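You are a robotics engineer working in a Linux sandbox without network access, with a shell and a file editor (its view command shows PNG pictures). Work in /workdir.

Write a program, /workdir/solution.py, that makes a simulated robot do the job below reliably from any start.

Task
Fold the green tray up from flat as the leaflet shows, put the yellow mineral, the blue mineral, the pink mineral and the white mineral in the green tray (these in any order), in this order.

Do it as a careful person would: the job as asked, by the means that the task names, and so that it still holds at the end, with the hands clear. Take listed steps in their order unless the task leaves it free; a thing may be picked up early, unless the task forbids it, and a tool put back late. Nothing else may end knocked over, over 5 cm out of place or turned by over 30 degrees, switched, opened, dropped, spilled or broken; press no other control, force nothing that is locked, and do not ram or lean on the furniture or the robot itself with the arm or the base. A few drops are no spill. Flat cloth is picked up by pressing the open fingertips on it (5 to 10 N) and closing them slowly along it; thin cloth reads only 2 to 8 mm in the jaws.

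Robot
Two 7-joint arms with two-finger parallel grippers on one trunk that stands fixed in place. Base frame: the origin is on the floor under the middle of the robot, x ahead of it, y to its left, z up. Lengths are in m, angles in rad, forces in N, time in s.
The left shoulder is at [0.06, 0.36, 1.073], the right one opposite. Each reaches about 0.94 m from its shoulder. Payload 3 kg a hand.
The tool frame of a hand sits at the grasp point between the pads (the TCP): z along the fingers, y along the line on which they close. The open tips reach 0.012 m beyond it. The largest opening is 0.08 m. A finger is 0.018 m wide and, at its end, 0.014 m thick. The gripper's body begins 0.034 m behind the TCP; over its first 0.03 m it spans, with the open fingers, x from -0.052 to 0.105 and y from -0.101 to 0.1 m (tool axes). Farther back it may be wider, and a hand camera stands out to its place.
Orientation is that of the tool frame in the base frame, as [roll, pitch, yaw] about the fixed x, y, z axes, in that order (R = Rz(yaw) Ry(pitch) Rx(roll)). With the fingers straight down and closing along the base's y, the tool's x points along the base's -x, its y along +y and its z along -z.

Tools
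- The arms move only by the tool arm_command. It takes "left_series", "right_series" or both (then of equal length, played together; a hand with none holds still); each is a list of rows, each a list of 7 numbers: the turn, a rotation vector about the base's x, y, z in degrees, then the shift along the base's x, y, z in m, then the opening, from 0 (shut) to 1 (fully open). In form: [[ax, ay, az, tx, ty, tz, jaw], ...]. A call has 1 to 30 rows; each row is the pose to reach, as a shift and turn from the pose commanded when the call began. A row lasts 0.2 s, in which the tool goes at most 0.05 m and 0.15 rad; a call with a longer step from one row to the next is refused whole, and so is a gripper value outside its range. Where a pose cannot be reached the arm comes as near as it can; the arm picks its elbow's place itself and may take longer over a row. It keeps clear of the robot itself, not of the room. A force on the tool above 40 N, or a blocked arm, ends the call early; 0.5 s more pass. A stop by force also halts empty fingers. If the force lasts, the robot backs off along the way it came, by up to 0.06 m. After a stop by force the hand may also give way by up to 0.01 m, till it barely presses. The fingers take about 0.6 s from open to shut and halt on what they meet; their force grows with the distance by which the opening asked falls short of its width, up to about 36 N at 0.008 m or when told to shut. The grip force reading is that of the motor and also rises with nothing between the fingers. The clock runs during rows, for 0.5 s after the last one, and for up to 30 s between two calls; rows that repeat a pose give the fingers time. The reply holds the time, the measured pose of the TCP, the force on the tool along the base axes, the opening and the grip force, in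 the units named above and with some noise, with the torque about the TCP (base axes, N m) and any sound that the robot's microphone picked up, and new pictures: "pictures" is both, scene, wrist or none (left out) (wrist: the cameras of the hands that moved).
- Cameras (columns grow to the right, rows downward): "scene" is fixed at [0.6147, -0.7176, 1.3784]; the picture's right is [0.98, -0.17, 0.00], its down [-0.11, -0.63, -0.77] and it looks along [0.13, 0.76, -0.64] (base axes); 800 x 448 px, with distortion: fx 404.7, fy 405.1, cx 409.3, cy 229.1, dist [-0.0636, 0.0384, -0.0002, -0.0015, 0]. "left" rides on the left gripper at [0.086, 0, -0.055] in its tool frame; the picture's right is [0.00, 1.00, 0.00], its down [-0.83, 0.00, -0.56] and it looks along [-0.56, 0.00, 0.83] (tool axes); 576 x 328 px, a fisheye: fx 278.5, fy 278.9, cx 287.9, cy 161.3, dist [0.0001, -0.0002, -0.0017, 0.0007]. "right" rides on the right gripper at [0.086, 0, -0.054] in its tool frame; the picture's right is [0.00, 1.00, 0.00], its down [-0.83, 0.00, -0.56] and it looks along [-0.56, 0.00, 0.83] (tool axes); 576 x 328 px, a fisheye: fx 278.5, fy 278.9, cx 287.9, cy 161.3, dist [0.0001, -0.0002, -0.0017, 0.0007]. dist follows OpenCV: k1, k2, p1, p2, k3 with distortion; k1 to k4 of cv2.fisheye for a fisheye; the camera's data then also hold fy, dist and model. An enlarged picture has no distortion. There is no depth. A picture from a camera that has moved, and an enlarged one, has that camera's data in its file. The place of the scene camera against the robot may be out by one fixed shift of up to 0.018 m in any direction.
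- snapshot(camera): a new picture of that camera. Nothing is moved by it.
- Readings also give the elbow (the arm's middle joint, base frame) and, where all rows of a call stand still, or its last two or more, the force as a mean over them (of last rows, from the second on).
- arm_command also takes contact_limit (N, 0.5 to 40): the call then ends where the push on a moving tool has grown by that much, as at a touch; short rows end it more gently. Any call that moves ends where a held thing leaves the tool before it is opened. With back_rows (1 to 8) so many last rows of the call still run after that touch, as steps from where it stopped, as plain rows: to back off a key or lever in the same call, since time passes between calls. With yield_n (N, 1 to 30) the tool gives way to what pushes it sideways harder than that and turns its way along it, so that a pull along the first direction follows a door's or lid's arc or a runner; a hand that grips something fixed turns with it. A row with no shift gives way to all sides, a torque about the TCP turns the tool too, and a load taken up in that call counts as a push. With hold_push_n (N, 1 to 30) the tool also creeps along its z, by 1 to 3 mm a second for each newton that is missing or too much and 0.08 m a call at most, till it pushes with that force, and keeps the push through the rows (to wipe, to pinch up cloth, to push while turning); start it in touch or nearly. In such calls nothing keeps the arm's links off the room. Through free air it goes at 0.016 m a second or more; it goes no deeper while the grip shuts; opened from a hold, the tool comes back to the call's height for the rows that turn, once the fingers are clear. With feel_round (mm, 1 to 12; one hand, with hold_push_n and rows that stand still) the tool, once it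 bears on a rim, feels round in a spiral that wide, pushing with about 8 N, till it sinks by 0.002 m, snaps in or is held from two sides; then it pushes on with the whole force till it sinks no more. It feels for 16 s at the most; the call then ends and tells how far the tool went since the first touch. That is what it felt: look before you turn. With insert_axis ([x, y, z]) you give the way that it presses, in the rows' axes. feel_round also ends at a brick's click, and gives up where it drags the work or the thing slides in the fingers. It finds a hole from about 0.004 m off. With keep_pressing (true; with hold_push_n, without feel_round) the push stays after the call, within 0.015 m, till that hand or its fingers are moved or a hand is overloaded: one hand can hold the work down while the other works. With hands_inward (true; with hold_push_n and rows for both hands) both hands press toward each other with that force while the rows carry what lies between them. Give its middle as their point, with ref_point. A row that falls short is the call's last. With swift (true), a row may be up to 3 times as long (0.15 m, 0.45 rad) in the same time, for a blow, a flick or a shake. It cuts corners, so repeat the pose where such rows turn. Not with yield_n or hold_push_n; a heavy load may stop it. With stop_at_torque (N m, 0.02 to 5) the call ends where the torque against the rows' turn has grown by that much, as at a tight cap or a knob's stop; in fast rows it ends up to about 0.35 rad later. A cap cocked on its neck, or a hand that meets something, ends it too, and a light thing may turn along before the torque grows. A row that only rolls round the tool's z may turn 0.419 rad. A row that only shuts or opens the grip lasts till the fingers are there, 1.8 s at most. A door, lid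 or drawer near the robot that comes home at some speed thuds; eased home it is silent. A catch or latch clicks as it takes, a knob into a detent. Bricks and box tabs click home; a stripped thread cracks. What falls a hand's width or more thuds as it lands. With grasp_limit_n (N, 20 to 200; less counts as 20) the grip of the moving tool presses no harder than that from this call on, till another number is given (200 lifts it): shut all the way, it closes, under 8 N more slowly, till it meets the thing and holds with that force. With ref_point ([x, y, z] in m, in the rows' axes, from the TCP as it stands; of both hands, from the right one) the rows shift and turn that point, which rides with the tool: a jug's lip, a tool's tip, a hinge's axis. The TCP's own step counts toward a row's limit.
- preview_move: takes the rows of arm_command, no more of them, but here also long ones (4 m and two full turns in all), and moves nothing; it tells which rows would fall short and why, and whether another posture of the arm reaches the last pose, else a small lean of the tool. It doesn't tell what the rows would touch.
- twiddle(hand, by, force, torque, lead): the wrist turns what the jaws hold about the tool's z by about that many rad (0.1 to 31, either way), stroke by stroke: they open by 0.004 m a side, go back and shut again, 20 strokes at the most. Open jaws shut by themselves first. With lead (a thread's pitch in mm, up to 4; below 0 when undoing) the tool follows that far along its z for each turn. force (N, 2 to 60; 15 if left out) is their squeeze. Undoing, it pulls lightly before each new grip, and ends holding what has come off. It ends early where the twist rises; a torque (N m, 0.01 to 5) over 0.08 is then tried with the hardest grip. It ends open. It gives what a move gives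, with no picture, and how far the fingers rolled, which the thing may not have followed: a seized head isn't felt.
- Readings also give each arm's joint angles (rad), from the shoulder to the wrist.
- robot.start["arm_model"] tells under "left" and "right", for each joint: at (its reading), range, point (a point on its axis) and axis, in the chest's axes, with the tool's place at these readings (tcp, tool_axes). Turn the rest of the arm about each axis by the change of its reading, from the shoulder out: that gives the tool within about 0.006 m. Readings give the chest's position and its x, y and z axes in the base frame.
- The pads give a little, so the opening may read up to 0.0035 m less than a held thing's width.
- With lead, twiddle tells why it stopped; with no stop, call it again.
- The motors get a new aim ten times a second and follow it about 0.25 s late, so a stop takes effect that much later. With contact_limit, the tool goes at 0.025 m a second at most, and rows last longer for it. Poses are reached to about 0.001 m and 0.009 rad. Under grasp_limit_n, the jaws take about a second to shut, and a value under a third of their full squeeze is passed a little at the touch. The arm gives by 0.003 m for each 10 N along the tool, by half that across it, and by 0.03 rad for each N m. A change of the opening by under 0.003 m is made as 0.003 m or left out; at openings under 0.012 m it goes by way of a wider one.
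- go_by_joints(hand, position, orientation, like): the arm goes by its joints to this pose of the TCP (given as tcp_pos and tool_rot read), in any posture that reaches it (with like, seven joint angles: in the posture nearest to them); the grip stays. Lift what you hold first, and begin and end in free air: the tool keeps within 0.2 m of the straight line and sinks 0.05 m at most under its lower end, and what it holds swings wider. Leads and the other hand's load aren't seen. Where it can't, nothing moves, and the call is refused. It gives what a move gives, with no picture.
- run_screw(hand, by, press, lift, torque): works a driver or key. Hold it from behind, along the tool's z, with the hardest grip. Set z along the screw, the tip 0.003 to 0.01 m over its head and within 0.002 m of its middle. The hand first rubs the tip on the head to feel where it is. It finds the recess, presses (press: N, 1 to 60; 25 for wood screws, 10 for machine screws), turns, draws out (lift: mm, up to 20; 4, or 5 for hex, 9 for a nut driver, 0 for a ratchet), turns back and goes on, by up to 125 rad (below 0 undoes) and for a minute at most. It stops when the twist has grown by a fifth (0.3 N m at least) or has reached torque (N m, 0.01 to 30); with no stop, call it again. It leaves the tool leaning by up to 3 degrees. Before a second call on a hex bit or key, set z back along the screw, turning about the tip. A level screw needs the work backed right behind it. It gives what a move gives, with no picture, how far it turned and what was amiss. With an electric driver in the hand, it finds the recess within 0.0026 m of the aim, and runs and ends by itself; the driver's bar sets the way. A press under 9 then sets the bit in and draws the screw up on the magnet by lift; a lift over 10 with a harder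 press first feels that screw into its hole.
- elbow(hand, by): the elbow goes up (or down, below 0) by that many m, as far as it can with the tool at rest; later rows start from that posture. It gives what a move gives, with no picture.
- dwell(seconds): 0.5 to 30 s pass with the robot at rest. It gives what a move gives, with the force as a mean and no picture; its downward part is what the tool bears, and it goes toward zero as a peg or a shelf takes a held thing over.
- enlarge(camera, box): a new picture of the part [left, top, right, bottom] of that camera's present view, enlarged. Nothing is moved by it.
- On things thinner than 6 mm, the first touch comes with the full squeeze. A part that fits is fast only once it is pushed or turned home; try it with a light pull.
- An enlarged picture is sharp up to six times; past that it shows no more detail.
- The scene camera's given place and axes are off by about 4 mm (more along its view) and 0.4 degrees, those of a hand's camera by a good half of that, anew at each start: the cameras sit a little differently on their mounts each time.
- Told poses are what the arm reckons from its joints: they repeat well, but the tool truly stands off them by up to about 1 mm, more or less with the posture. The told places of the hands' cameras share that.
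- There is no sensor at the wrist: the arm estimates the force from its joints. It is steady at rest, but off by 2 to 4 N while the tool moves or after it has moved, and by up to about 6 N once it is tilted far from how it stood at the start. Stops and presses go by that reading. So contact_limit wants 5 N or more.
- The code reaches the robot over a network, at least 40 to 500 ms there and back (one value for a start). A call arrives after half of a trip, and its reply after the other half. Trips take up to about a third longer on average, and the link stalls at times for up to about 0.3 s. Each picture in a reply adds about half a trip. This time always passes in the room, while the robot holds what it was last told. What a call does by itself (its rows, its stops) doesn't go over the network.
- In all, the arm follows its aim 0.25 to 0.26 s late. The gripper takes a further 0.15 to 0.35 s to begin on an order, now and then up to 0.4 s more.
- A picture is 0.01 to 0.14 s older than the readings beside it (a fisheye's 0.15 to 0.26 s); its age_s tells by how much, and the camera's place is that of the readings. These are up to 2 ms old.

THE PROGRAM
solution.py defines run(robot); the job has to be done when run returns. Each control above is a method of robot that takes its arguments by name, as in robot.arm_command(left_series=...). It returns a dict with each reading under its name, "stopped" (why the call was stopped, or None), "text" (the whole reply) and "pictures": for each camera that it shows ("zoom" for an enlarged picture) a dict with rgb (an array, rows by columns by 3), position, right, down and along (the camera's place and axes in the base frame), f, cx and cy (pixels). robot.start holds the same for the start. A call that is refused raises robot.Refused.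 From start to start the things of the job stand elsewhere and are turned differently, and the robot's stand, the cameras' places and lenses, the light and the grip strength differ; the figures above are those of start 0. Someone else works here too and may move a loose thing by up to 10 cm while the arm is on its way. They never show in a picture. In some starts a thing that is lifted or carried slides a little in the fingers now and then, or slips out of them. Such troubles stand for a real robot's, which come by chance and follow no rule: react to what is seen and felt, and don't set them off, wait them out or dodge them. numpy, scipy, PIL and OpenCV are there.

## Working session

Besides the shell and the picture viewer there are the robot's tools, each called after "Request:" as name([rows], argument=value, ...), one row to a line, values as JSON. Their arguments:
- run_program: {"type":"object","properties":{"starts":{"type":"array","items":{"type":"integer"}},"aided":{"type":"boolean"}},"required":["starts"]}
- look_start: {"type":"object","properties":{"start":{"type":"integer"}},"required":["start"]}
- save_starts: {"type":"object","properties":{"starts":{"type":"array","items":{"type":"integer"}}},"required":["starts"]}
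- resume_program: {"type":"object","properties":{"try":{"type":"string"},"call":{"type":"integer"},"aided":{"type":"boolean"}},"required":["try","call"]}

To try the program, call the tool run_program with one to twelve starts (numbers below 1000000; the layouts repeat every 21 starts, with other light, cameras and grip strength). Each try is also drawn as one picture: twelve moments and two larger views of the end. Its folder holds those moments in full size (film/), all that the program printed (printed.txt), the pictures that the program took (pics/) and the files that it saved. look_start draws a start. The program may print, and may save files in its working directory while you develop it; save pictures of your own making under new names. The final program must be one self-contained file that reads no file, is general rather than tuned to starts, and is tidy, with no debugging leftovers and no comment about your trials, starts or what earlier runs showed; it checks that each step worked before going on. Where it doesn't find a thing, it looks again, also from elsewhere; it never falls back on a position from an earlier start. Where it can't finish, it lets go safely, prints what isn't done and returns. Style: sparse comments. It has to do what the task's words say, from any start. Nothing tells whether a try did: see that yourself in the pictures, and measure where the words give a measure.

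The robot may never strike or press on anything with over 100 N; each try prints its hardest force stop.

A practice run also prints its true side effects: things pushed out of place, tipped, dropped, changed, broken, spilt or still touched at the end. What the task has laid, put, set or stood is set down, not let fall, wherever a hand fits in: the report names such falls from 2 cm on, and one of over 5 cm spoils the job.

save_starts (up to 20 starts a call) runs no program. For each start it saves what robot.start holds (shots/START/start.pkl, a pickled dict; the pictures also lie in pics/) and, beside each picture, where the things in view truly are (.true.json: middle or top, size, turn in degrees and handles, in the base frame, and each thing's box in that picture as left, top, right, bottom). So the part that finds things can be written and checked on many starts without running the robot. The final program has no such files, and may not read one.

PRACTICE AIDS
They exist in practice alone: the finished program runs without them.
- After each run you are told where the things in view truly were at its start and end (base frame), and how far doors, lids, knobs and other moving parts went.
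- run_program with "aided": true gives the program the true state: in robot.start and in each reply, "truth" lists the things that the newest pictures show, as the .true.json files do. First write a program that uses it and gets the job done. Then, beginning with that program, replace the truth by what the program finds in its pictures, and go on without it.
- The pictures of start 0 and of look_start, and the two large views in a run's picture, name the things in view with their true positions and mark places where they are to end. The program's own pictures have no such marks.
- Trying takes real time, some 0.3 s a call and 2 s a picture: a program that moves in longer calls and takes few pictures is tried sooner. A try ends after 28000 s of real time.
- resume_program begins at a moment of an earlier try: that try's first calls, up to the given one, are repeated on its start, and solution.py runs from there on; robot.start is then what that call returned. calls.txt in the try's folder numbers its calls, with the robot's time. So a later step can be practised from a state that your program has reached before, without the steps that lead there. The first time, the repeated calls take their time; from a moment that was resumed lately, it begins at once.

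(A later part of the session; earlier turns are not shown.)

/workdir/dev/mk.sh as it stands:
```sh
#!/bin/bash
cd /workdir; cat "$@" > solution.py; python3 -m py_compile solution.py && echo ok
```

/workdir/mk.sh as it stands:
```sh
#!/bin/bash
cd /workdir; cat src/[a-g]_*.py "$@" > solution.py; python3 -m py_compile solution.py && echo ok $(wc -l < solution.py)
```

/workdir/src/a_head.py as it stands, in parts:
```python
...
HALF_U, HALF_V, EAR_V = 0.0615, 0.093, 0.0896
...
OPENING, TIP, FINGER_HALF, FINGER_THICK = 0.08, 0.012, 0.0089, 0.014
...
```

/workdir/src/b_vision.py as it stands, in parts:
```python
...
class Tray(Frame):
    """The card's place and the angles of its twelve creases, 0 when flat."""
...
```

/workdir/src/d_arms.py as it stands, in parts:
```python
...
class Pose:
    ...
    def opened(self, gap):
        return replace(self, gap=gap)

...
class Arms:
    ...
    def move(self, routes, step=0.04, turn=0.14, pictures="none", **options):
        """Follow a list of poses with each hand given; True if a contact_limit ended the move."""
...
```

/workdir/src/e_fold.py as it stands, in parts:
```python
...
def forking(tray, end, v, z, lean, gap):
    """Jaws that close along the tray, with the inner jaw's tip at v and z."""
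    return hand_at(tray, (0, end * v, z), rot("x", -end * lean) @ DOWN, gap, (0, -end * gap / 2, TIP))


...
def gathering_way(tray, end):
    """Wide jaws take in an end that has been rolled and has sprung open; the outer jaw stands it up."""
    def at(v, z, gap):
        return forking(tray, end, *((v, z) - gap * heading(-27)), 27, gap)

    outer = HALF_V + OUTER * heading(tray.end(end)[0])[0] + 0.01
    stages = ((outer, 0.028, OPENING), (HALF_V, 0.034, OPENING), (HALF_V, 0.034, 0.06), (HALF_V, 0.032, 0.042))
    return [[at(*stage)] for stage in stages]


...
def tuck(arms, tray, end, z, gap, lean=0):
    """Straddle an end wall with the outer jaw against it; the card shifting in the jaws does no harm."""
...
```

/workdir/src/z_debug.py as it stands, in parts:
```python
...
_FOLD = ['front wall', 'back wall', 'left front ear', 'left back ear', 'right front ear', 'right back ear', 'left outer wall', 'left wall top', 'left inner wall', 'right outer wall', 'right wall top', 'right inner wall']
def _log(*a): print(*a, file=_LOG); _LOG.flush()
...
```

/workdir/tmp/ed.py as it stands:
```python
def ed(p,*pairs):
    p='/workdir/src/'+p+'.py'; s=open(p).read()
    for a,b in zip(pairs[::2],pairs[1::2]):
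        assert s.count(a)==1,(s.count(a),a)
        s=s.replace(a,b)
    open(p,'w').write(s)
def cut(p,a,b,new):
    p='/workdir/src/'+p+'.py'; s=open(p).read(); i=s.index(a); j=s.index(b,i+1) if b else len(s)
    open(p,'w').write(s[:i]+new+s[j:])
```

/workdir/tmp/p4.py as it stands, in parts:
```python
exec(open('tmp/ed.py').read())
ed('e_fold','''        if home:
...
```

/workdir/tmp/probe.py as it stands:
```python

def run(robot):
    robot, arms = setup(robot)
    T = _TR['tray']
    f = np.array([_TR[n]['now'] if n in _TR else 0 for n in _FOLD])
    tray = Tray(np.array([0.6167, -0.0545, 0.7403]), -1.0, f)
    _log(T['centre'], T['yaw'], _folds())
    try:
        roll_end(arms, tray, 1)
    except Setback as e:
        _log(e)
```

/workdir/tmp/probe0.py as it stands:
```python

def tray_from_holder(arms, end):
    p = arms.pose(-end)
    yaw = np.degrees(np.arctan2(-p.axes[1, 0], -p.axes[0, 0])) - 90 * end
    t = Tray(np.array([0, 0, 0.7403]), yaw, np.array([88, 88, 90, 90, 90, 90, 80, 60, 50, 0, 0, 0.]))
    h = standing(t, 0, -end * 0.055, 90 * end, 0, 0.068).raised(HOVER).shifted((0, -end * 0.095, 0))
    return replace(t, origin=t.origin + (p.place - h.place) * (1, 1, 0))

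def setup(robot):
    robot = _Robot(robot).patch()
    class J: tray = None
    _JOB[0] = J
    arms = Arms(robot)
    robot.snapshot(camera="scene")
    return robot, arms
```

Request:
resume_program(try="081_start315005", call=226, aided=true)

```text
start 315005: the program ran to its end; ended at 699 s after 14 calls; force stops 3, the hardest at 47 N; side effects: sp tray left side is still touched; sp tray left inner is still touched; picture: runs/086_start315005/film.png
truly, at the start (base frame, m): green tray middle [0.734, -0.029, 0.741], turned -101.0 degrees; yellow mineral middle [0.587, 0.151, 0.758], turned -57.0 degrees; green tray inside top [0.738, -0.03, 0.743], turned -101.0 degrees; blue mineral middle [0.892, 0.123, 0.759], turned -85.0 degrees; pink mineral middle [0.6, -0.26, 0.759], turned -123.0 degrees; white mineral middle [0.747, -0.314, 0.759], turned -39.0 degrees; green tray left front ear middle [0.674, 0.102, 0.741], turned to 0.0 degrees (shut 90.0, open 0.0); green tray left inner wall middle [0.768, 0.139, 0.741], turned to 0.0 degrees (shut 90.0, open 0.0); green tray left wall top middle [0.762, 0.113, 0.741], turned to 0.0 degrees (shut 90.0, open 0.0); green tray right front ear middle [0.629, -0.127, 0.741], turned to 0.0 degrees (shut 90.0, open 0.0); green tray left outer wall middle [0.757, 0.086, 0.741], turned to 0.0 degrees (shut 90.0, open 0.0); green tray right inner wall middle [0.7, -0.197, 0.741], turned to 0.0 degrees (shut 90.0, open 0.0); green tray right wall top middle [0.706, -0.171, 0.741], turned to 0.0 degrees (shut 90.0, open 0.0); green tray front wall middle [0.65, -0.012, 0.741], turned to 0.0 degrees (shut 90.0, open 0.0); green tray right outer wall middle [0.711, -0.144, 0.741], turned to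 0.0 degrees (shut 90.0, open 0.0); green tray left back ear middle [0.84, 0.069, 0.741], turned to 0.0 degrees (shut 90.0, open 0.0)
truly, at the end (base frame, m): green tray middle [0.62, -0.068, 0.742], turned -92.0 degrees; yellow mineral middle [0.719, 0.258, 0.758], turned -89.0 degrees; green tray inside top [0.624, -0.068, 0.743], turned -92.0 degrees; blue mineral middle [0.8, 0.22, 0.759], turned -89.0 degrees; pink mineral middle [0.719, -0.391, 0.759], turned -90.0 degrees; white mineral middle [0.747, -0.314, 0.759], turned -39.0 degrees; green tray left inner wall middle [0.623, 0.012, 0.785], turned to 100.4 degrees (shut 90.0, open 0.0); green tray left wall top middle [0.623, 0.034, 0.792], turned to 25.7 degrees (shut 90.0, open 0.0); green tray left outer wall middle [0.623, 0.03, 0.765], turned to 78.3 degrees (shut 90.0, open 0.0); green tray left front ear middle [0.588, 0.019, 0.764], turned to 99.0 degrees (shut 90.0, open 0.0); green tray left back ear middle [0.659, 0.022, 0.766], turned to 88.9 degrees (shut 90.0, open 0.0); green tray front wall middle [0.559, -0.066, 0.766], turned to 89.9 degrees (shut 90.0, open 0.0); green tray back wall middle [0.683, -0.07, 0.766], turned to 86.1 degrees (shut 90.0, open 0.0); green tray right back ear middle [0.653, -0.16, 0.766], turned to 87.2 degrees (shut 90.0, open 0.0); green tray right front ear middle [0.583, -0.157, 0.764], turned to 89.5 degrees (shut 90.0, open 0.0); green tray right wall top middle [0.615, -0.212, 0.742], turned to 0.7 degrees (shut 90.0, open 0.0)
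truly, parts that move: green tray left front ear turns from 90 (shut) to 0 (open) degrees: 0 at the start, 0 to 105.2 on the way, 99 at the end; green tray left inner wall turns from 90 (shut) to 0 (open) degrees: 0 at the start, 0 to 123 on the way, 100.4 at the end; green tray left wall top turns from 90 (shut) to 0 (open) degrees: 0 at the start, 0 to 71.9 on the way, 25.7 at the end; green tray right front ear turns from 90 (shut) to 0 (open) degrees: 0 at the start, 0 to 89.9 on the way, 89.5 at the end; green tray left outer wall turns from 90 (shut) to 0 (open) degrees: 0 at the start, 0 to 89.6 on the way, 78.3 at the end; green tray right inner wall turns from 90 (shut) to 0 (open) degrees: 0 at the start, 0 to 0.8 on the way, 0.8 at the end; green tray right wall top turns from 90 (shut) to 0 (open) degrees: 0 at the start, 0 to 0.8 on the way, 0.7 at the end; green tray front wall turns from 90 (shut) to 0 (open) degrees: 0 at the start, 0 to 92.3 on the way, 89.9 at the end
```

```bash
cd /workdir && sh mk.sh; cut -c1-200 runs/086_start315005/log.txt | grep -v snaps
```

```text
ok 1302
[0.617, -0.056, 0.741] -91.0   -   -  88  88  90  87  51  35  70   0   1   1
    #2 t=676 arm_c L13 z=114.8 F=-0,-0,0 g=79.5 R13 z=133.2 F=0,0,-1 g=69.0 |  85  86  88  88  90  87  51  35  70   0   -   - @0.617,-0.056,-1 t0 
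    #3 t=678 arm_c R3 z=63.1 F=-0,-1,-1 g=69.0 |  85  86  88  88  90  87  51  35  70   0   -   - @0.617,-0.056,-1 t0 
    #4 t=680 arm_c R11 z=11.5 F=-0,0,-1 g=69.0 |  85  86  88   -  90  87  51  35  70   0   1   - @0.617,-0.056,-1 t0 
    #5 t=682 arm_c R4 z=3.2 F=-2,-1,13 g=69.3 |  85  86  88   -  90  87  51  35  70   0   1   - @0.617,-0.056,-1 t0 
    #6 t=686 arm_c L14 z=46.1 F=-2,1,1 g=79.5 (R 13) |  85  86  88  88  90  87  51  35  70   0   -   - @0.617,-0.056,-1 t0 
    #7 t=688 arm_c L6 z=52.1 F=-1,2,-0 g=79.8 (R 13) |  85  86  90  90  90  87  90  35  70   0   -   - @0.617,-0.056,-1 t0 
    #8 t=689 arm_c L2 z=48.2 F=-0,2,1 g=60.0 (R 12) |  85  86  92  90  90  87  88  35  70   0   -   - @0.618,-0.057,-1 t0 
    #9 t=690 arm_c L2 z=41.4 F=1,1,1 g=42.0 (R 12) |  85  86  92  89  90  87  86  35  70   0   -   - @0.619,-0.058,-1 t0 
    #10 t=693 arm_c R10 z=134.0 F=0,1,-2 g=69.0 |  85  86  92  89  90  87  62  41  77   -   1   - @0.618,-0.073,-1 t0 
    #11 t=695 arm_c L5 z=40.8 F=-2,-3,16 g=37.7 |  89  86 102  91  90  87  72  27  96   -   1   - @0.619,-0.069,-1 t0 
    #12 t=696 arm_c L4 z=40.2 F=-2,-8,26 g=35.4 |  92  86 105  89  90  87  78  12 113   -   1   - @0.619,-0.069,-1 t0 
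    #13 t=698 arm_c L4 z=40.0 F=-2,-10,30 g=34.5 |  92  86 104  89  90  87  80   4 121   -   1   - @0.619,-0.067,-1 t0 
    #14 t=699 arm_c L5 z=40.7 F=0,0,2 g=28.7 |  92  86 102  89  90  87  84   8 120   -   1   - @0.620,-0.067,-2 t0 stopped in row 3 (left hand): passed its limit at 44 N (the readings are from after t
a hand met something
```

```bash
cd /workdir && python3 - <<'EOF'
exec(open('tmp/ed.py').read())
ed('e_fold', """    stages = ((outer, 0.028, OPENING), (HALF_V, 0.034, OPENING), (HALF_V, 0.034, 0.06), (HALF_V, 0.032, 0.042))
""", """    stages = ((outer, 0.028, OPENING), (HALF_V, 0.034, OPENING), (HALF_V, 0.034, 0.06), (HALF_V, 0.032, 0.042),
              (HALF_V, 0.02, 0.038))
""")
EOF
sh mk.sh src/z_debug.py tmp/probe0.py tmp/probe.py
```

```text
ok 1416
```

Request:
resume_program(try="081_start315005", call=226, aided=true)

```text
start 315005: the program ran to its end; ended at 728 s after 30 calls; force stops 1, the hardest at 40 N; side effects: sp tray left side is still touched; sp tray left inner is still touched; sp tray left roll is still touched; picture: runs/087_start315005/film.png
truly, at the start (base frame, m): green tray middle [0.734, -0.029, 0.741], turned -101.0 degrees; yellow mineral middle [0.587, 0.151, 0.758], turned -57.0 degrees; green tray inside top [0.738, -0.03, 0.743], turned -101.0 degrees; blue mineral middle [0.892, 0.123, 0.759], turned -85.0 degrees; pink mineral middle [0.6, -0.26, 0.759], turned -123.0 degrees; white mineral middle [0.747, -0.314, 0.759], turned -39.0 degrees; green tray left front ear middle [0.674, 0.102, 0.741], turned to 0.0 degrees (shut 90.0, open 0.0); green tray left inner wall middle [0.768, 0.139, 0.741], turned to 0.0 degrees (shut 90.0, open 0.0); green tray left wall top middle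 [0.762, 0.113, 0.741], turned to 0.0 degrees (shut 90.0, open 0.0); green tray right front ear middle [0.629, -0.127, 0.741], turned to 0.0 degrees (shut 90.0, open 0.0); green tray left outer wall middle [0.757, 0.086, 0.741], turned to 0.0 degrees (shut 90.0, open 0.0); green tray right inner wall middle [0.7, -0.197, 0.741], turned to 0.0 degrees (shut 90.0, open 0.0); green tray right wall top middle [0.706, -0.171, 0.741], turned to 0.0 degrees (shut 90.0, open 0.0); green tray front wall middle [0.65, -0.012, 0.741], turned to 0.0 degrees (shut 90.0, open 0.0); green tray right outer wall middle [0.711, -0.144, 0.741], turned to 0.0 degrees (shut 90.0, open 0.0); green tray left back ear middle [0.84, 0.069, 0.741], turned to 0.0 degrees (shut 90.0, open 0.0)
truly, at the end (base frame, m): green tray middle [0.618, -0.053, 0.741], turned -91.0 degrees; yellow mineral middle [0.719, 0.258, 0.758], turned -89.0 degrees; green tray inside top [0.622, -0.053, 0.743], turned -91.0 degrees; blue mineral middle [0.8, 0.22, 0.759], turned -89.0 degrees; pink mineral middle [0.719, -0.391, 0.759], turned -90.0 degrees; white mineral middle [0.747, -0.314, 0.759], turned -39.0 degrees; green tray left outer wall middle [0.62, 0.04, 0.766], turned to 88.8 degrees (shut 90.0, open 0.0); green tray left inner wall middle [0.62, 0.029, 0.769], turned to 101.0 degrees (shut 90.0, open 0.0); green tray left wall top middle [0.62, 0.038, 0.791], turned to 67.1 degrees (shut 90.0, open 0.0); green tray left front ear middle [0.583, 0.037, 0.767], turned to 89.4 degrees (shut 90.0, open 0.0); green tray left back ear middle [0.656, 0.036, 0.766], turned to 89.4 degrees (shut 90.0, open 0.0); green tray front wall middle [0.555, -0.052, 0.766], turned to 84.8 degrees (shut 90.0,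 open 0.0); green tray back wall middle [0.682, -0.055, 0.766], turned to 85.2 degrees (shut 90.0, open 0.0); green tray right back ear middle [0.653, -0.145, 0.766], turned to 87.0 degrees (shut 90.0, open 0.0); green tray right front ear middle [0.58, -0.143, 0.767], turned to 89.3 degrees (shut 90.0, open 0.0); green tray right wall top middle [0.616, -0.198, 0.742], turned to 0.6 degrees (shut 90.0, open 0.0)
truly, parts that move: green tray left front ear turns from 90 (shut) to 0 (open) degrees: 0 at the start, 0 to 91.8 on the way, 89.4 at the end; green tray left inner wall turns from 90 (shut) to 0 (open) degrees: 0 at the start, 0 to 115.1 on the way, 101 at the end; green tray left wall top turns from 90 (shut) to 0 (open) degrees: 0 at the start, 0 to 70.3 on the way, 67.1 at the end; green tray right front ear turns from 90 (shut) to 0 (open) degrees: 0 at the start, 0 to 89.6 on the way, 89.3 at the end; green tray left outer wall turns from 90 (shut) to 0 (open) degrees: 0 at the start, 0 to 90.7 on the way, 88.8 at the end; green tray right inner wall turns from 90 (shut) to 0 (open) degrees: 0 at the start, 0 to 0.8 on the way, 0.8 at the end; green tray right wall top turns from 90 (shut) to 0 (open) degrees: 0 at the start, 0 to 0.8 on the way, 0.6 at the end; green tray front wall turns from 90 (shut) to 0 (open) degrees: 0 at the start, 0 to 85.2 on the way, 84.8 at the end
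```

```bash
cd /workdir && sh mk.sh; cut -c1-200 runs/087_start315005/log.txt | grep -v snaps
```

```text
ok 1303
[0.617, -0.056, 0.741] -91.0   -   -  88  88  90  87  51  35  70   0   1   1
    #2 t=677 arm_c L13 z=115.2 F=-0,-1,0 g=79.5 R13 z=133.1 F=0,0,-2 g=67.0 |  85  86  88  88  90  87  51  35  70   0   -   - @0.617,-0.056,-1 t0 
    #3 t=678 arm_c R3 z=63.4 F=-0,0,-1 g=67.0 |  85  86  88  88  90  87  51  35  70   0   -   - @0.617,-0.056,-1 t0 
    #4 t=681 arm_c R11 z=10.8 F=0,0,1 g=67.0 |  85  86  88   -  90  87  51  35  70   0   1   - @0.617,-0.056,-1 t0 
    #5 t=683 arm_c R4 z=3.2 F=-4,-3,14 g=67.3 |  85  86  88   -  90  87  51  35  70   0   1   - @0.618,-0.055,-1 t0 
    #6 t=687 arm_c L15 z=45.9 F=0,-0,1 g=79.5 (R 15) |  85  86  88  88  90  87  51  35  70   0   -   - @0.618,-0.055,-1 t0 
    #7 t=689 arm_c L6 z=51.9 F=-1,3,1 g=79.8 (R 14) |  85  86  90  90  90  87  90  35  70   0   -   - @0.618,-0.055,-1 t0 
    #8 t=690 arm_c L2 z=47.6 F=-0,2,1 g=60.0 (R 14) |  85  86  91  90  90  87  90  35  70   0   -   - @0.618,-0.056,-1 t0 
    #9 t=692 arm_c L2 z=41.1 F=0,2,3 g=42.0 (R 14) |  85  86  92  90  90  87  89  35  70   0   -   - @0.618,-0.056,-1 t0 
    #10 t=693 arm_c L2 z=29.0 F=-0,2,3 g=38.3 (R 14) |  85  86  92  90  90  87  90  44  79   0   -   - @0.618,-0.056,-1 t0 
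    #11 t=696 arm_c R10 z=133.2 F=0,0,-1 g=67.0 |  85  86  88  89  90  87  79  46  83   -   1   - @0.618,-0.060,-1 t0 
    #12 t=698 arm_c L4 z=33.0 F=1,-0,2 g=36.2 |  85  86  88  88  90  87  80  39  91   -   1   - @0.618,-0.059,-1 t0 
    #13 t=700 arm_c L4 z=25.8 F=-1,-1,2 g=32.2 |  85  86  89  89  90  87  85  45  97   -   1   - @0.618,-0.057,-1 t0 
    #14 t=702 arm_c L4 z=22.9 F=-1,0,2 g=24.6 |  85  86  89  89  90  87  87  54 100   -   1   - @0.618,-0.057,-1 t0 
    #15 t=703 arm_c L5 z=14.2 F=1,0,2 g=24.6 |  85  86  89  89  90  87  88  59 101   -   1   - @0.618,-0.056,-1 t0 
    #16 t=705 arm_c L3 z=12.9 F=1,-0,3 g=18.0 |  85  86  89  89  90  87  89  61 107   -   1   - @0.618,-0.055,-1 t0 
    #17 t=707 arm_c L3 z=12.3 F=0,-0,1 g=9.0 |  85  86  90  90  90  87  90  65 115   -   1   - @0.618,-0.055,-1 t0 
    #18 t=709 arm_c L3 z=12.5 F=0,-0,1 g=12.2 |  85  86  90  90  90  87  90  64 112   -   1   - @0.618,-0.055,-1 t0 
    #19 t=710 arm_c L4 z=7.3 F=2,0,5 g=12.5 |  85  86  90  90  90  87  90  66 110   -   1   - @0.618,-0.055,-1 t0 
    #20 t=712 arm_c L3 z=7.1 F=1,-1,5 g=9.0 |  85  86  90  90  89  87  90  70 110   -   1   - @0.618,-0.056,-1 t0 
    #21 t=714 arm_c L4 z=7.0 F=-3,1,15 g=9.0 |  85  85  90  90  89  87  90  70 110   -   1   - @0.618,-0.056,-1 t0 
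    #22 t=715 arm_c L3 z=6.9 F=-3,3,16 g=13.0 |  85  85  90  90  89  87  90  69 109   -   1   - @0.619,-0.057,-1 t0 
    #23 t=717 arm_c L4 z=6.9 F=2,-0,6 g=13.3 |  85  85  90  90  89  87  90  70 105   -   1   - @0.619,-0.056,-1 t0 
    #24 t=719 arm_c L3 z=7.2 F=-1,1,6 g=9.0 |  85  85  90  90  89  87  90  68 112   -   1   - @0.618,-0.056,-1 t0 
    #25 t=721 arm_c L4 z=7.2 F=-4,3,18 g=9.0 |  85  85  90  90  89  87  90  68 112   -   1   - @0.619,-0.056,-1 t0 
    #26 t=722 arm_c L3 z=6.9 F=-1,2,15 g=13.6 |  85  85  91  92  89  87  91  69 106   -   1   - @0.619,-0.056,-1 t0 
    #27 t=723 arm_c L3 z=6.9 F=1,-0,7 g=13.3 |  85  85  91  91  89  87  91  69 106   -   1   - @0.619,-0.056,-1 t0 
    #28 t=725 arm_c L3 z=7.1 F=1,-2,8 g=9.0 |  85  85  90  90  89  87  90  70 110   -   1   - @0.618,-0.057,-1 t0 
    #29 t=726 arm_c L4 z=7.1 F=-4,1,17 g=9.0 |  85  85  90  90  89  87  90  70 111   -   1   - @0.618,-0.057,-1 t0 
    #30 t=728 arm_c L3 z=7.2 F=-1,1,2 g=13.3 |  85  85  90  90  89  87  90  69 106   -   1   - @0.618,-0.056,-1 t0 stopped in row 3 (left hand): passed its limit at 40 N (the readings are from after t
a hand met something
```

```bash
cd /workdir && tail -32 runs/087_start315005/calls.txt | tr '\n' ';'; python3 - <<'EOF'
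import glob,re,collections
C=collections.Counter()
for p in sorted(glob.glob('runs/0[5-8]*/log.txt')):
    L=open(p).read().split('\n')
    for i,l in enumerate(L):
        if l.startswith('STEP roll'):
            seg=[]
            for m in L[i+1:]:
                if m.startswith(('STEP','LOOK')): break
                seg.append(m)
            k=[j for j,m in enumerate(seg) if 'click' in m]
            shut=[j for j,m in enumerate(seg) if re.search(r'g=(8|9|10)\.\d',m)]
            if shut: C[(k[0]-shut[0]) if k else None]+=1
print(sorted(C.items(),key=lambda x:(x[0] is None,x[0])))
EOF
```

```text
225 670.5 s arm_command;226 672.2 s go_by_joints;227 672.5 s snapshot;228 676.6 s arm_command;229 678.0 s arm_command;230 681.1 s arm_command;231 682.7 s arm_command;232 686.6 s arm_command;233 688.6 s arm_command;234 690.4 s arm_command;235 692.1 s arm_command;236 693.3 s arm_command;237 696.2 s arm_command;238 697.9 s arm_command;239 699.5 s arm_command;240 701.6 s arm_command;241 703.4 s arm_command;242 705.4 s arm_command;243 707.3 s arm_command;244 708.7 s arm_command;245 710.3 s arm_command;246 712.4 s arm_command;247 714.0 s arm_command;248 715.4 s arm_command;249 717.0 s arm_command;250 719.0 s arm_command;251 720.6 s arm_command;252 722.0 s arm_command;253 723.4 s arm_command;254 724.8 s arm_command;255 726.4 s arm_command;256 727.6 s arm_command;[(0, 2), (1, 1), (2, 30), (3, 1), (5, 28), (9, 3), (13, 3), (14, 2), (17, 1)]
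```

```bash
cd /workdir && cat >> tmp/probe0.py <<'EOF'

def astride(arms, tray, end, dv, z, gap, n=3, **k):
    pose = forking(tray, end, HALF_V + dv - 0.005, z, 0, 0.01).opened(gap)
    try: arms.move({end: [pose] * n}, step=0.004, **k)
    except Setback as e: _log('   SETBACK', e)

TRAY0 = Tray(np.array([0.6167, -0.0545, 0.7403]), -1.0, np.zeros(12))
EOF
cat > tmp/probe.py <<'EOF'

def run(robot):
    robot, arms = setup(robot)
    A = lambda *a, **k: astride(arms, TRAY0, 1, *a, **k)
    arms.aim[1] = arms.aim[1].opened(0.0125)
    A(-0.004, 0.012, 0)
    A(-0.004, 0.005, 0)
    A(-0.004, -0.001, 0)
    A(-0.0025, -0.001, 0.0122)
    A(-0.0025, -0.001, 0.0122)
    A(-0.001, -0.001, 0.0122)
    A(0.001, -0.001, 0.0122)
    A(0.003, -0.001, 0.0122)
EOF
sh mk.sh src/z_debug.py tmp/probe0.py tmp/probe.py
```

```text
ok 1425
```

Request:
resume_program(try="087_start315005", call=244, aided=true)

```text
start 315005: the program ran to its end; ended at 722 s after 9 calls; force stops 0; side effects: sp tray left side is still touched; sp tray left inner is still touched; sp tray left roll is still touched; picture: runs/088_start315005/film.png
truly, at the start (base frame, m): green tray middle [0.734, -0.029, 0.741], turned -101.0 degrees; yellow mineral middle [0.587, 0.151, 0.758], turned -57.0 degrees; green tray inside top [0.738, -0.03, 0.743], turned -101.0 degrees; blue mineral middle [0.892, 0.123, 0.759], turned -85.0 degrees; pink mineral middle [0.6, -0.26, 0.759], turned -123.0 degrees; white mineral middle [0.747, -0.314, 0.759], turned -39.0 degrees; green tray left front ear middle [0.674, 0.102, 0.741], turned to 0.0 degrees (shut 90.0, open 0.0); green tray left inner wall middle [0.768, 0.139, 0.741], turned to 0.0 degrees (shut 90.0, open 0.0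); green tray left wall top middle [0.762, 0.113, 0.741], turned to 0.0 degrees (shut 90.0, open 0.0); green tray right front ear middle [0.629, -0.127, 0.741], turned to 0.0 degrees (shut 90.0, open 0.0); green tray left outer wall middle [0.757, 0.086, 0.741], turned to 0.0 degrees (shut 90.0, open 0.0); green tray right inner wall middle [0.7, -0.197, 0.741], turned to 0.0 degrees (shut 90.0, open 0.0); green tray right wall top middle [0.706, -0.171, 0.741], turned to 0.0 degrees (shut 90.0, open 0.0); green tray front wall middle [0.65, -0.012, 0.741], turned to 0.0 degrees (shut 90.0, open 0.0); green tray right outer wall middle [0.711, -0.144, 0.741], turned to 0.0 degrees (shut 90.0, open 0.0); green tray left back ear middle [0.84, 0.069, 0.741], turned to 0.0 degrees (shut 90.0, open 0.0)
truly, at the end (base frame, m): green tray middle [0.619, -0.053, 0.753], turned -91.0 degrees; yellow mineral middle [0.719, 0.258, 0.758], turned -89.0 degrees; green tray inside top [0.623, -0.053, 0.754], turned -91.0 degrees; blue mineral middle [0.8, 0.22, 0.759], turned -89.0 degrees; pink mineral middle [0.719, -0.391, 0.759], turned -90.0 degrees; white mineral middle [0.747, -0.314, 0.759], turned -39.0 degrees; green tray left outer wall middle [0.621, 0.043, 0.765], turned to 89.7 degrees (shut 90.0, open 0.0); green tray left inner wall middle [0.621, 0.036, 0.769], turned to 107.1 degrees (shut 90.0, open 0.0); green tray left wall top middle [0.621, 0.042, 0.791], turned to 70.7 degrees (shut 90.0, open 0.0); green tray left front ear middle [0.584, 0.04, 0.767], turned to 89.5 degrees (shut 90.0, open 0.0); green tray left back ear middle [0.657, 0.039, 0.766], turned to 89.5 degrees (shut 90.0, open 0.0); green tray front wall middle [0.555, -0.049, 0.777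], turned to 85.0 degrees (shut 90.0, open 0.0); green tray back wall middle [0.682, -0.051, 0.777], turned to 85.4 degrees (shut 90.0, open 0.0); green tray right inner wall middle [0.616, -0.223, 0.774], turned to 0.7 degrees (shut 90.0, open 0.0); green tray right wall top middle [0.616, -0.197, 0.77], turned to 0.7 degrees (shut 90.0, open 0.0); green tray right back ear middle [0.654, -0.141, 0.788], turned to 87.2 degrees (shut 90.0, open 0.0)
truly, parts that move: green tray left front ear turns from 90 (shut) to 0 (open) degrees: 0 at the start, 0 to 91.8 on the way, 89.5 at the end; green tray left inner wall turns from 90 (shut) to 0 (open) degrees: 0 at the start, 0 to 115.1 on the way, 107.1 at the end; green tray left wall top turns from 90 (shut) to 0 (open) degrees: 0 at the start, 0 to 71.1 on the way, 70.7 at the end; green tray right front ear turns from 90 (shut) to 0 (open) degrees: 0 at the start, 0 to 89.6 on the way, 89.4 at the end; green tray left outer wall turns from 90 (shut) to 0 (open) degrees: 0 at the start, 0 to 90.4 on the way, 89.7 at the end; green tray right inner wall turns from 90 (shut) to 0 (open) degrees: 0 at the start, 0 to 0.8 on the way, 0.7 at the end; green tray right wall top turns from 90 (shut) to 0 (open) degrees: 0 at the start, 0 to 0.8 on the way, 0.7 at the end; green tray front wall turns from 90 (shut) to 0 (open) degrees: 0 at the start, 0 to 85.2 on the way, 85 at the end
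```

```bash
cd /workdir && sh mk.sh; cut -c1-200 runs/088_start315005/log.txt | grep -v snaps
```

```text
ok 1303
    #2 t=711 arm_c L3 z=12.6 F=0,1,1 g=9.0 |  85  86  90  90  89  87  90  66 114   -   1   - @0.618,-0.055,-1 t0 
    #3 t=713 arm_c L4 z=12.6 F=-4,4,16 g=9.0 |  85  85  90  90  89  87  90  66 114   -   1   - @0.618,-0.055,-1 t0 
    #4 t=714 arm_c L4 z=12.6 F=-6,6,28 g=9.0 |  85  85  90  90  89  87  90  66 114   -   1   - @0.619,-0.056,-1 t0 
    #5 t=716 arm_c L3 z=6.9 F=-0,0,14 g=14.8 |  85  85  90  90  89   -  89  71 104   -   1   1 @0.620,-0.054,-1 t5 
    #6 t=717 arm_c L3 z=6.9 F=-1,1,15 g=14.5 |  85  85  90  90  89   -  89  71 104   -   1   1 @0.620,-0.054,-1 t5 
    #7 t=718 arm_c L3 z=6.9 F=-2,1,15 g=13.9 |  85  85  90  90  89   -  90  71 105   -   1   1 @0.620,-0.054,-1 t6 
    #8 t=720 arm_c L3 z=7.1 F=-0,-2,14 g=13.0 |  85  85  90  90  89   -  90  71 107   -   1   1 @0.619,-0.053,-1 t7 
    #9 t=722 arm_c L3 z=7.1 F=-0,-4,14 g=13.0 |  85  85  90  90   -  87  90  71 107   -   1   1 @0.619,-0.053,-1 t7 
```

```bash
cd /workdir && cat > tmp/probe.py <<'EOF'

def run(robot):
    robot, arms = setup(robot)
    def T(z, gap):
        try: tuck(arms, TRAY0, 1, z, gap)
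        except Setback as e: _log('   SETBACK', e)
    arms.aim[1] = arms.aim[1].opened(0.0125)
    T(0.004, 0.0125)
    T(0.001, 0.0125)
    T(0.001, 0)
    T(0.001, 0.0125)
    T(0.001, 0)
    T(0.001, 0.0125)
    T(-0.001, 0.0125)
    T(-0.001, 0)
    T(-0.001, 0.0125)
    T(-0.001, 0)
    T(-0.001, 0.0125)
EOF
sh mk.sh src/z_debug.py tmp/probe0.py tmp/probe.py
```

```text
ok 1430
```

Request:
resume_program(try="087_start315005", call=244, aided=true)

```text
start 315005: the program ran to its end; ended at 728 s after 12 calls; force stops 1, the hardest at 40 N; side effects: sp tray left roll is still touched; picture: runs/089_start315005/film.png
truly, at the start (base frame, m): green tray middle [0.734, -0.029, 0.741], turned -101.0 degrees; yellow mineral middle [0.587, 0.151, 0.758], turned -57.0 degrees; green tray inside top [0.738, -0.03, 0.743], turned -101.0 degrees; blue mineral middle [0.892, 0.123, 0.759], turned -85.0 degrees; pink mineral middle [0.6, -0.26, 0.759], turned -123.0 degrees; white mineral middle [0.747, -0.314, 0.759], turned -39.0 degrees; green tray left front ear middle [0.674, 0.102, 0.741], turned to 0.0 degrees (shut 90.0, open 0.0); green tray left inner wall middle [0.768, 0.139, 0.741], turned to 0.0 degrees (shut 90.0, open 0.0); green tray left wall top middle [0.762, 0.113, 0.741], turned to 0.0 degrees (shut 90.0, open 0.0); green tray right front ear middle [0.629, -0.127, 0.741], turned to 0.0 degrees (shut 90.0, open 0.0); green tray left outer wall middle [0.757, 0.086, 0.741], turned to 0.0 degrees (shut 90.0, open 0.0); green tray right inner wall middle [0.7, -0.197, 0.741], turned to 0.0 degrees (shut 90.0, open 0.0); green tray right wall top middle [0.706, -0.171, 0.741], turned to 0.0 degrees (shut 90.0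, open 0.0); green tray front wall middle [0.65, -0.012, 0.741], turned to 0.0 degrees (shut 90.0, open 0.0); green tray right outer wall middle [0.711, -0.144, 0.741], turned to 0.0 degrees (shut 90.0, open 0.0); green tray left back ear middle [0.84, 0.069, 0.741], turned to 0.0 degrees (shut 90.0, open 0.0)
truly, at the end (base frame, m): green tray middle [0.62, -0.057, 0.741], turned -91.0 degrees; yellow mineral middle [0.719, 0.258, 0.758], turned -89.0 degrees; green tray inside top [0.624, -0.057, 0.743], turned -91.0 degrees; blue mineral middle [0.8, 0.22, 0.759], turned -89.0 degrees; pink mineral middle [0.719, -0.391, 0.759], turned -90.0 degrees; white mineral middle [0.747, -0.314, 0.759], turned -39.0 degrees; green tray left outer wall middle [0.622, 0.036, 0.766], turned to 90.5 degrees (shut 90.0, open 0.0); green tray left inner wall middle [0.622, 0.03, 0.767], turned to 96.6 degrees (shut 90.0, open 0.0); green tray left wall top middle [0.622, 0.033, 0.79], turned to 83.9 degrees (shut 90.0, open 0.0); green tray left front ear middle [0.587, 0.034, 0.765], turned to 90.0 degrees (shut 90.0, open 0.0); green tray left back ear middle [0.657, 0.032, 0.765], turned to 90.0 degrees (shut 90.0, open 0.0); green tray front wall middle [0.558, -0.056, 0.766], turned to 88.0 degrees (shut 90.0, open 0.0); green tray back wall middle [0.683, -0.058, 0.766], turned to 88.0 degrees (shut 90.0, open 0.0); green tray right front ear middle [0.583, -0.146, 0.765], turned to 89.3 degrees (shut 90.0, open 0.0); green tray right back ear middle [0.654, -0.149, 0.765], turned to 87.1 degrees (shut 90.0, open 0.0); green tray right wall top middle [0.617, -0.202, 0.742], turned to 0.6 degrees (shut 90.0, open 0.0)
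truly, parts that move: green tray left front ear turns from 90 (shut) to 0 (open) degrees: 0 at the start, 0 to 90 on the way, 90 at the end; green tray left inner wall turns from 90 (shut) to 0 (open) degrees: 0 at the start, 0 to 111.6 on the way, 96.6 at the end; green tray left wall top turns from 90 (shut) to 0 (open) degrees: 0 at the start, 0 to 83.9 on the way, 83.9 at the end; green tray right front ear turns from 90 (shut) to 0 (open) degrees: 0 at the start, 0 to 89.5 on the way, 89.3 at the end; green tray left outer wall turns from 90 (shut) to 0 (open) degrees: 0 at the start, 0 to 90.5 on the way, 90.5 at the end; green tray right inner wall turns from 90 (shut) to 0 (open) degrees: 0 at the start, 0 to 0 on the way, 0 at the end; green tray right wall top turns from 90 (shut) to 0 (open) degrees: 0 at the start, 0 to 0.7 on the way, 0.6 at the end; green tray front wall turns from 90 (shut) to 0 (open) degrees: 0 at the start, 0 to 88 on the way, 88 at the end
```

```bash
cd /workdir && sh mk.sh; cut -c1-200 runs/089_start315005/log.txt | grep -v snaps
```

```text
ok 1303
    #2 t=711 arm_c L5 z=7.3 F=-2,1,7 g=12.5 |  85  86  90  90  90  87  90  68 108   -   1   - @0.618,-0.055,-1 t0 
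    #3 t=712 arm_c L3 z=6.8 F=-2,2,12 g=12.5 |  85  86  90  90  90  87  90  71 106   -   1   - @0.618,-0.056,-1 t0 
    #4 t=713 arm_c L3 z=7.2 F=-0,1,2 g=9.0 |  85  85  90  90  89  87  90  69 111   -   1   - @0.617,-0.058,-1 t0 stopped in row 1 (left hand): passed its limit at 40 N (the readings are from after the
   SETBACK a hand met something
    #5 t=715 arm_c L4 z=7.0 F=-3,-1,13 g=12.8 |  85  85  90  90  89  87  90  71 105   -   1   - @0.619,-0.056,-1 t0 
    #6 t=717 arm_c L3 z=6.8 F=-5,2,12 g=9.0 |  85  85  90  90  89  87  90  70 110   -   1   - @0.620,-0.057,-1 t0 
    #7 t=719 arm_c L3 z=5.8 F=-1,0,11 g=12.2 |  88  88  90  90  89  87  90  82  98   -   1   - @0.620,-0.057,-1 t0 heard: click, click
    #8 t=720 arm_c L3 z=5.8 F=-2,-0,16 g=12.2 |  88  88  90  90  89  87  90  82  98   -   1   - @0.620,-0.057,-1 t0 
    #9 t=722 arm_c L3 z=5.6 F=-0,-1,18 g=9.3 |  88  88  90  90  89  87  90  83  98   -   1   - @0.620,-0.057,-1 t0 
    #10 t=724 arm_c L3 z=5.2 F=-1,-0,14 g=12.2 |  88  88  90  90  89  87  90  83  97   -   1   - @0.620,-0.057,-1 t0 
    #11 t=726 arm_c L3 z=5.5 F=-1,-0,13 g=9.3 |  88  88  90  90  89  87  90  84  97   -   1   - @0.620,-0.057,-1 t0 
    #12 t=728 arm_c L3 z=5.2 F=0,0,12 g=12.2 |  88  88  90  90  89  87  90  84  97   -   1   - @0.620,-0.057,-1 t0 
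```

```bash
cd /workdir && python3 - <<'EOF'
import glob,re,collections
for p in sorted(glob.glob('runs/0[5-8]*/log.txt')):
    L=open(p).read().split('\n')
    for i,l in enumerate(L):
        if l.startswith('STEP roll'):
            seg=[]
            for m in L[i+1:]:
                if m.startswith(('STEP','LOOK')): break
                seg.append(m)
            k=[j for j,m in enumerate(seg) if 'click' in m]
            shut=[j for j,m in enumerate(seg) if re.search(r'g=(8|9|10)\.\d',m)]
            if shut and k and k[0]-shut[0]>5:
                print(p,l[:30],k[0]-shut[0])
                for m in seg[shut[0]-1:k[0]+1]:
                    a,_,b=m.partition('|'); f=b.split('@')[0].split()
                    f=(f[:2]+(f[6:9] if 'left' in l else f[9:12])) if len(f)==12 else ''
                    print('   ',re.sub(r' t=\d+ arm_c','',a.strip()),' '.join(f), 'STOP' if 'passed' in m else '')
EOF
```

```text
runs/050_start7/log.txt STEP roll the left end in afte 14
    #181 L5 z=15.2 F=-2,1,3 g=25.6 86 86 90 98 56 
    #182 L3 z=13.8 F=0,-1,0 g=10.4 83 86 90 70 108 
    #183 L3 z=13.0 F=-0,-2,0 g=9.4 83 86 90 70 110 
    #184 L3 z=12.6 F=0,-2,-1 g=12.6 83 86 89 71 104 
    #185 L4 z=8.1 F=-2,-2,5 g=13.0 83 86 90 71 105 
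    #186 L3 z=7.7 F=0,-3,3 g=9.4 83 86 90 70 110 
    #187 L4 z=7.7 F=-4,2,16 g=9.4 83 86 90 70 110 
    #188 L3 z=7.1 F=-2,2,14 g=13.7 84 86 91 70 104 
    #189 L4 z=7.1 F=0,-1,4 g=13.7 84 86 91 70 104 
    #190 L3 z=7.2 F=2,-2,5 g=9.4 83 86 90 70 110 
    #191 L4 z=7.2 F=-3,2,17 g=9.4 83 86 90 70 110 
    #192 L3 z=7.1 F=-4,3,18 g=13.3 83 86 90 69 109 
    #193 L3 z=7.2 F=-1,2,9 g=13.3 83 86 90 69 109 
    #194 L3 z=7.1 F=-1,-1,9 g=9.4 84 86 90 70 110 
    #195 L4 z=7.1 F=-5,1,19 g=9.4 84 86 90 71 109 
    #196 L3 z=5.2 F=-3,1,13 g=13.3 87 88 90 88 92 
runs/051_start10/log.txt STEP roll the left end in afte 13
    #177 L3 z=14.3 F=-1,-0,7 g=17.0 85 85 89 78 91 
    #178 L3 z=14.3 F=1,-3,4 g=9.1 85 85 90 69 111 
    #179 L3 z=12.9 F=0,-1,2 g=11.5 85 85 90 71 106 
    #180 L4 z=6.9 F=2,1,4 g=11.7 85 85 90 71 106 
    #181 L3 z=7.0 F=1,-1,6 g=9.2 85 85 90 71 109 
    #182 L4 z=6.9 F=-3,0,16 g=9.2 85 85 90 71 109 
    #183 L3 z=6.9 F=-1,1,17 g=13.2 85 85 90 70 108 
    #184 L4 z=7.0 F=3,-1,6 g=13.2 85 85 90 70 108 
    #185 L3 z=7.0 F=1,-3,6 g=9.2 85 85 90 71 109 
    #186 L4 z=7.0 F=-2,-0,16 g=9.2 85 85 90 71 109 
    #187 L3 z=6.9 F=-4,3,16 g=13.2 85 85 90 70 109 
    #188 L3 z=7.0 F=0,0,8 g=13.2 85 85 90 70 108 
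    #189 L3 z=7.0 F=1,-1,7 g=9.1 85 85 90 70 110 
    #190 L4 z=6.9 F=-1,3,20 g=9.1 85 85 90 70 110 
    #191 L3 z=4.9 F=-1,0,13 g=13.2 88 88 90 89 91 
runs/054_start16/log.txt STEP roll the left end in afte 13
    #175 L3 z=14.7 F=-1,-0,5 g=19.2 85 85 89 82 83 
    #176 L3 z=14.7 F=-3,-0,3 g=9.2 85 85 90 71 109 
    #177 L3 z=12.5 F=-1,0,-1 g=13.3 85 85 90 70 108 
    #178 L4 z=6.7 F=-2,3,4 g=13.3 85 85 90 70 108 
    #179 L3 z=6.8 F=-1,1,3 g=9.2 85 85 90 70 110 
    #180 L4 z=6.8 F=-4,4,15 g=9.2 85 85 90 70 110 
    #181 L3 z=6.6 F=-5,5,15 g=13.3 85 85 90 69 109 
    #182 L4 z=6.7 F=-0,2,5 g=13.3 85 85 90 70 108 
    #183 L3 z=6.7 F=0,1,5 g=9.2 85 85 90 70 110 
    #184 L4 z=6.7 F=-4,2,15 g=9.2 85 85 90 70 110 
    #185 L3 z=6.4 F=-5,3,15 g=13.4 85 85 91 69 106 
    #186 L3 z=6.4 F=-1,2,7 g=13.6 85 85 91 69 106 
    #187 L3 z=6.7 F=-0,-1,7 g=9.2 85 85 90 70 110 
    #188 L4 z=6.7 F=-6,4,17 g=9.2 85 85 90 70 110 
    #189 L3 z=4.4 F=-4,1,15 g=13.3 88 88 90 90 91 
runs/063_start22/log.txt STEP roll the left end in afte 9
    #177 L3 z=16.1 F=-0,2,7 g=19.4  
    #178 L3 z=15.7 F=-1,1,7 g=9.3  
    #179 L3 z=12.9 F=0,0,-1 g=13.3  
    #180 L4 z=6.7 F=-1,0,4 g=13.3  
    #181 L3 z=6.8 F=0,-2,5 g=9.3  
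    #182 L4 z=6.8 F=-2,2,14 g=9.3  
    #183 L3 z=6.7 F=-3,3,16 g=13.3  
    #184 L4 z=6.9 F=-1,1,6 g=13.3  
    #185 L3 z=6.9 F=-2,1,7 g=9.3  
    #186 L4 z=6.9 F=-4,3,14 g=9.3  
    #187 L3 z=4.4 F=2,1,10 g=13.3  
runs/065_start20/log.txt STEP roll the left end in afte 9
    #184 L3 z=12.7 F=-1,-1,-1 g=16.8 84 84 89 75 95 
    #185 L3 z=12.8 F=0,-1,-1 g=9.4 84 84 90 69 111 
    #186 L3 z=12.8 F=0,-1,-1 g=12.9 84 84 90 69 106 
    #187 L4 z=7.0 F=0,-0,4 g=12.9 84 84 90 71 105 
    #188 L3 z=7.1 F=-3,-1,5 g=9.4 84 84 90 69 111 
    #189 L4 z=7.0 F=-3,2,15 g=9.4 84 84 90 69 111 
    #190 L3 z=6.8 F=-5,3,17 g=13.3 84 84 91 69 109 
    #191 L4 z=7.1 F=-1,0,6 g=13.3 84 84 90 70 108 
    #192 L3 z=7.0 F=0,-2,5 g=9.4 84 84 90 70 110 
    #193 L4 z=6.9 F=-2,0,13 g=9.4 84 84 90 71 110 
    #194 L3 z=5.8 F=-2,1,11 g=13.3 88 87 90 80 99 
runs/069_start24/log.txt STEP roll the left end in afte 17
    #185 L3 z=16.3 F=2,-2,5 g=19.6  
    #186 L3 z=16.3 F=0,0,6 g=9.2  
    #187 L3 z=13.2 F=1,-2,-2 g=12.4  
    #188 L4 z=6.4 F=1,-1,2 g=12.4  
    #189 L3 z=6.4 F=0,-1,1 g=9.2  
    #190 L4 z=6.3 F=-3,2,12 g=9.2  
    #191 L3 z=6.4 F=-4,2,12 g=13.2  
    #192 L4 z=6.4 F=-1,-1,1 g=13.2  
    #193 L3 z=6.5 F=1,-1,0 g=9.2  
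    #194 L4 z=6.4 F=-2,0,12 g=9.2  
    #195 L3 z=6.2 F=-4,2,12 g=13.2  
    #196 L3 z=6.3 F=-1,1,3 g=13.2  
    #197 L3 z=6.3 F=1,-1,2 g=9.2  
    #198 L4 z=6.3 F=-4,4,15 g=9.2  
    #199 L3 z=6.2 F=-2,3,13 g=13.2  
    #200 L3 z=6.3 F=1,2,5 g=13.2  
    #201 L3 z=6.5 F=0,-0,5 g=9.2  
    #202 L4 z=6.4 F=-4,2,16 g=9.2  
    #203 L3 z=4.2 F=-3,1,12 g=13.2  
runs/069_start30/log.txt STEP roll the left end in afte 14
    #188 L5 z=14.5 F=1,0,3 g=25.2  
    #189 L3 z=13.7 F=2,1,2 g=10.7  
    #190 L3 z=13.2 F=1,0,1 g=9.2  
    #191 L3 z=12.6 F=1,-2,1 g=12.2  
    #192 L4 z=7.1 F=2,0,6 g=12.6  
    #193 L3 z=6.9 F=-2,0,8 g=9.2  
    #194 L4 z=6.8 F=-4,1,15 g=9.2  
    #195 L3 z=6.9 F=-4,4,15 g=13.3  
    #196 L4 z=7.0 F=-1,2,7 g=13.3  
    #197 L3 z=7.1 F=-1,-1,4 g=9.2  
    #198 L4 z=7.0 F=-4,2,16 g=9.2  
    #199 L3 z=6.9 F=-1,4,15 g=13.3  
    #200 L3 z=7.0 F=0,2,9 g=13.3  
    #201 L3 z=6.9 F=0,0,7 g=9.2  
    #202 L4 z=6.9 F=-3,3,19 g=9.2  
    #203 L3 z=5.0 F=-2,2,13 g=13.3  
runs/079_start105013/log.txt STEP roll the right end in aft 13
    #265 R3 z=12.6 F=1,0,-1 g=17.9  
    #266 R3 z=12.5 F=1,-0,-2 g=9.0  
    #267 R3 z=12.6 F=0,-0,-2 g=11.3  
    #268 R4 z=8.0 F=-2,-2,8 g=11.3  
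    #269 R3 z=7.9 F=0,-0,4 g=9.0  
    #270 R4 z=7.9 F=-5,-2,16 g=9.0  
    #271 R3 z=6.6 F=-2,-1,12 g=14.4  
    #272 R4 z=6.6 F=1,-1,2 g=14.0  
    #273 R3 z=6.8 F=-0,-1,3 g=9.4  
    #274 R4 z=6.8 F=-6,-3,15 g=9.4  
    #275 R3 z=6.9 F=-3,-3,13 g=13.3  
    #276 R3 z=7.0 F=-0,-3,5 g=13.3  
    #277 R3 z=7.0 F=-0,-1,7 g=9.4  
    #278 R4 z=6.9 F=-6,-2,16 g=9.4  
    #279 R3 z=5.5 F=-2,-1,12 g=13.3  
runs/083_start315007/log.txt STEP roll the left end in afte 9
    #177 L3 z=13.7 F=3,0,2 g=16.8 86 86 89 77 92 
    #178 L4 z=14.0 F=2,-1,3 g=9.4 86 86 90 72 108 
    #179 L3 z=12.0 F=1,-2,2 g=13.3 86 86 90 70 108 
    #180 L4 z=7.1 F=-0,-0,7 g=13.3 86 86 90 70 108 
    #181 L3 z=7.1 F=-0,-2,6 g=9.0 85 86 90 70 110 
    #182 L4 z=7.0 F=-2,1,17 g=9.0 85 86 90 71 110 
    #183 L3 z=7.0 F=-3,3,19 g=13.3 85 86 90 70 109 
    #184 L4 z=7.2 F=0,1,8 g=13.3 85 86 90 70 108 
    #185 L3 z=7.2 F=-1,-0,10 g=9.0 85 86 90 70 110 
    #186 L4 z=7.1 F=-3,2,18 g=9.0 85 86 90 70 110 
    #187 L3 z=4.7 F=-3,-0,15 g=13.3 88 88 90 89 91 
```

```bash
cd /workdir && cat > tmp/probe.py <<'EOF'

def run(robot):
    robot, arms = setup(robot)
    def T(z, gap):
        try: tuck(arms, TRAY0, 1, z, gap)
        except Setback as e: _log('   SETBACK', e)
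        _log('        grip', arms.reading['left_finger_force'], [_TR[n]['now'] for n in _FOLD[6:9] if n in _TR])
    arms.aim[1] = arms.aim[1].opened(0.0125)
    T(0.012, 0.0135)
    T(0.012, 0.0102)
    T(0.004, 0.0102)
    T(0.001, 0.0102)
    T(-0.001, 0.0102)
    T(-0.001, 0.0135)
    T(-0.004, 0.0135)
EOF
sh mk.sh src/z_debug.py tmp/probe0.py tmp/probe.py
```

```text
ok 1427
```

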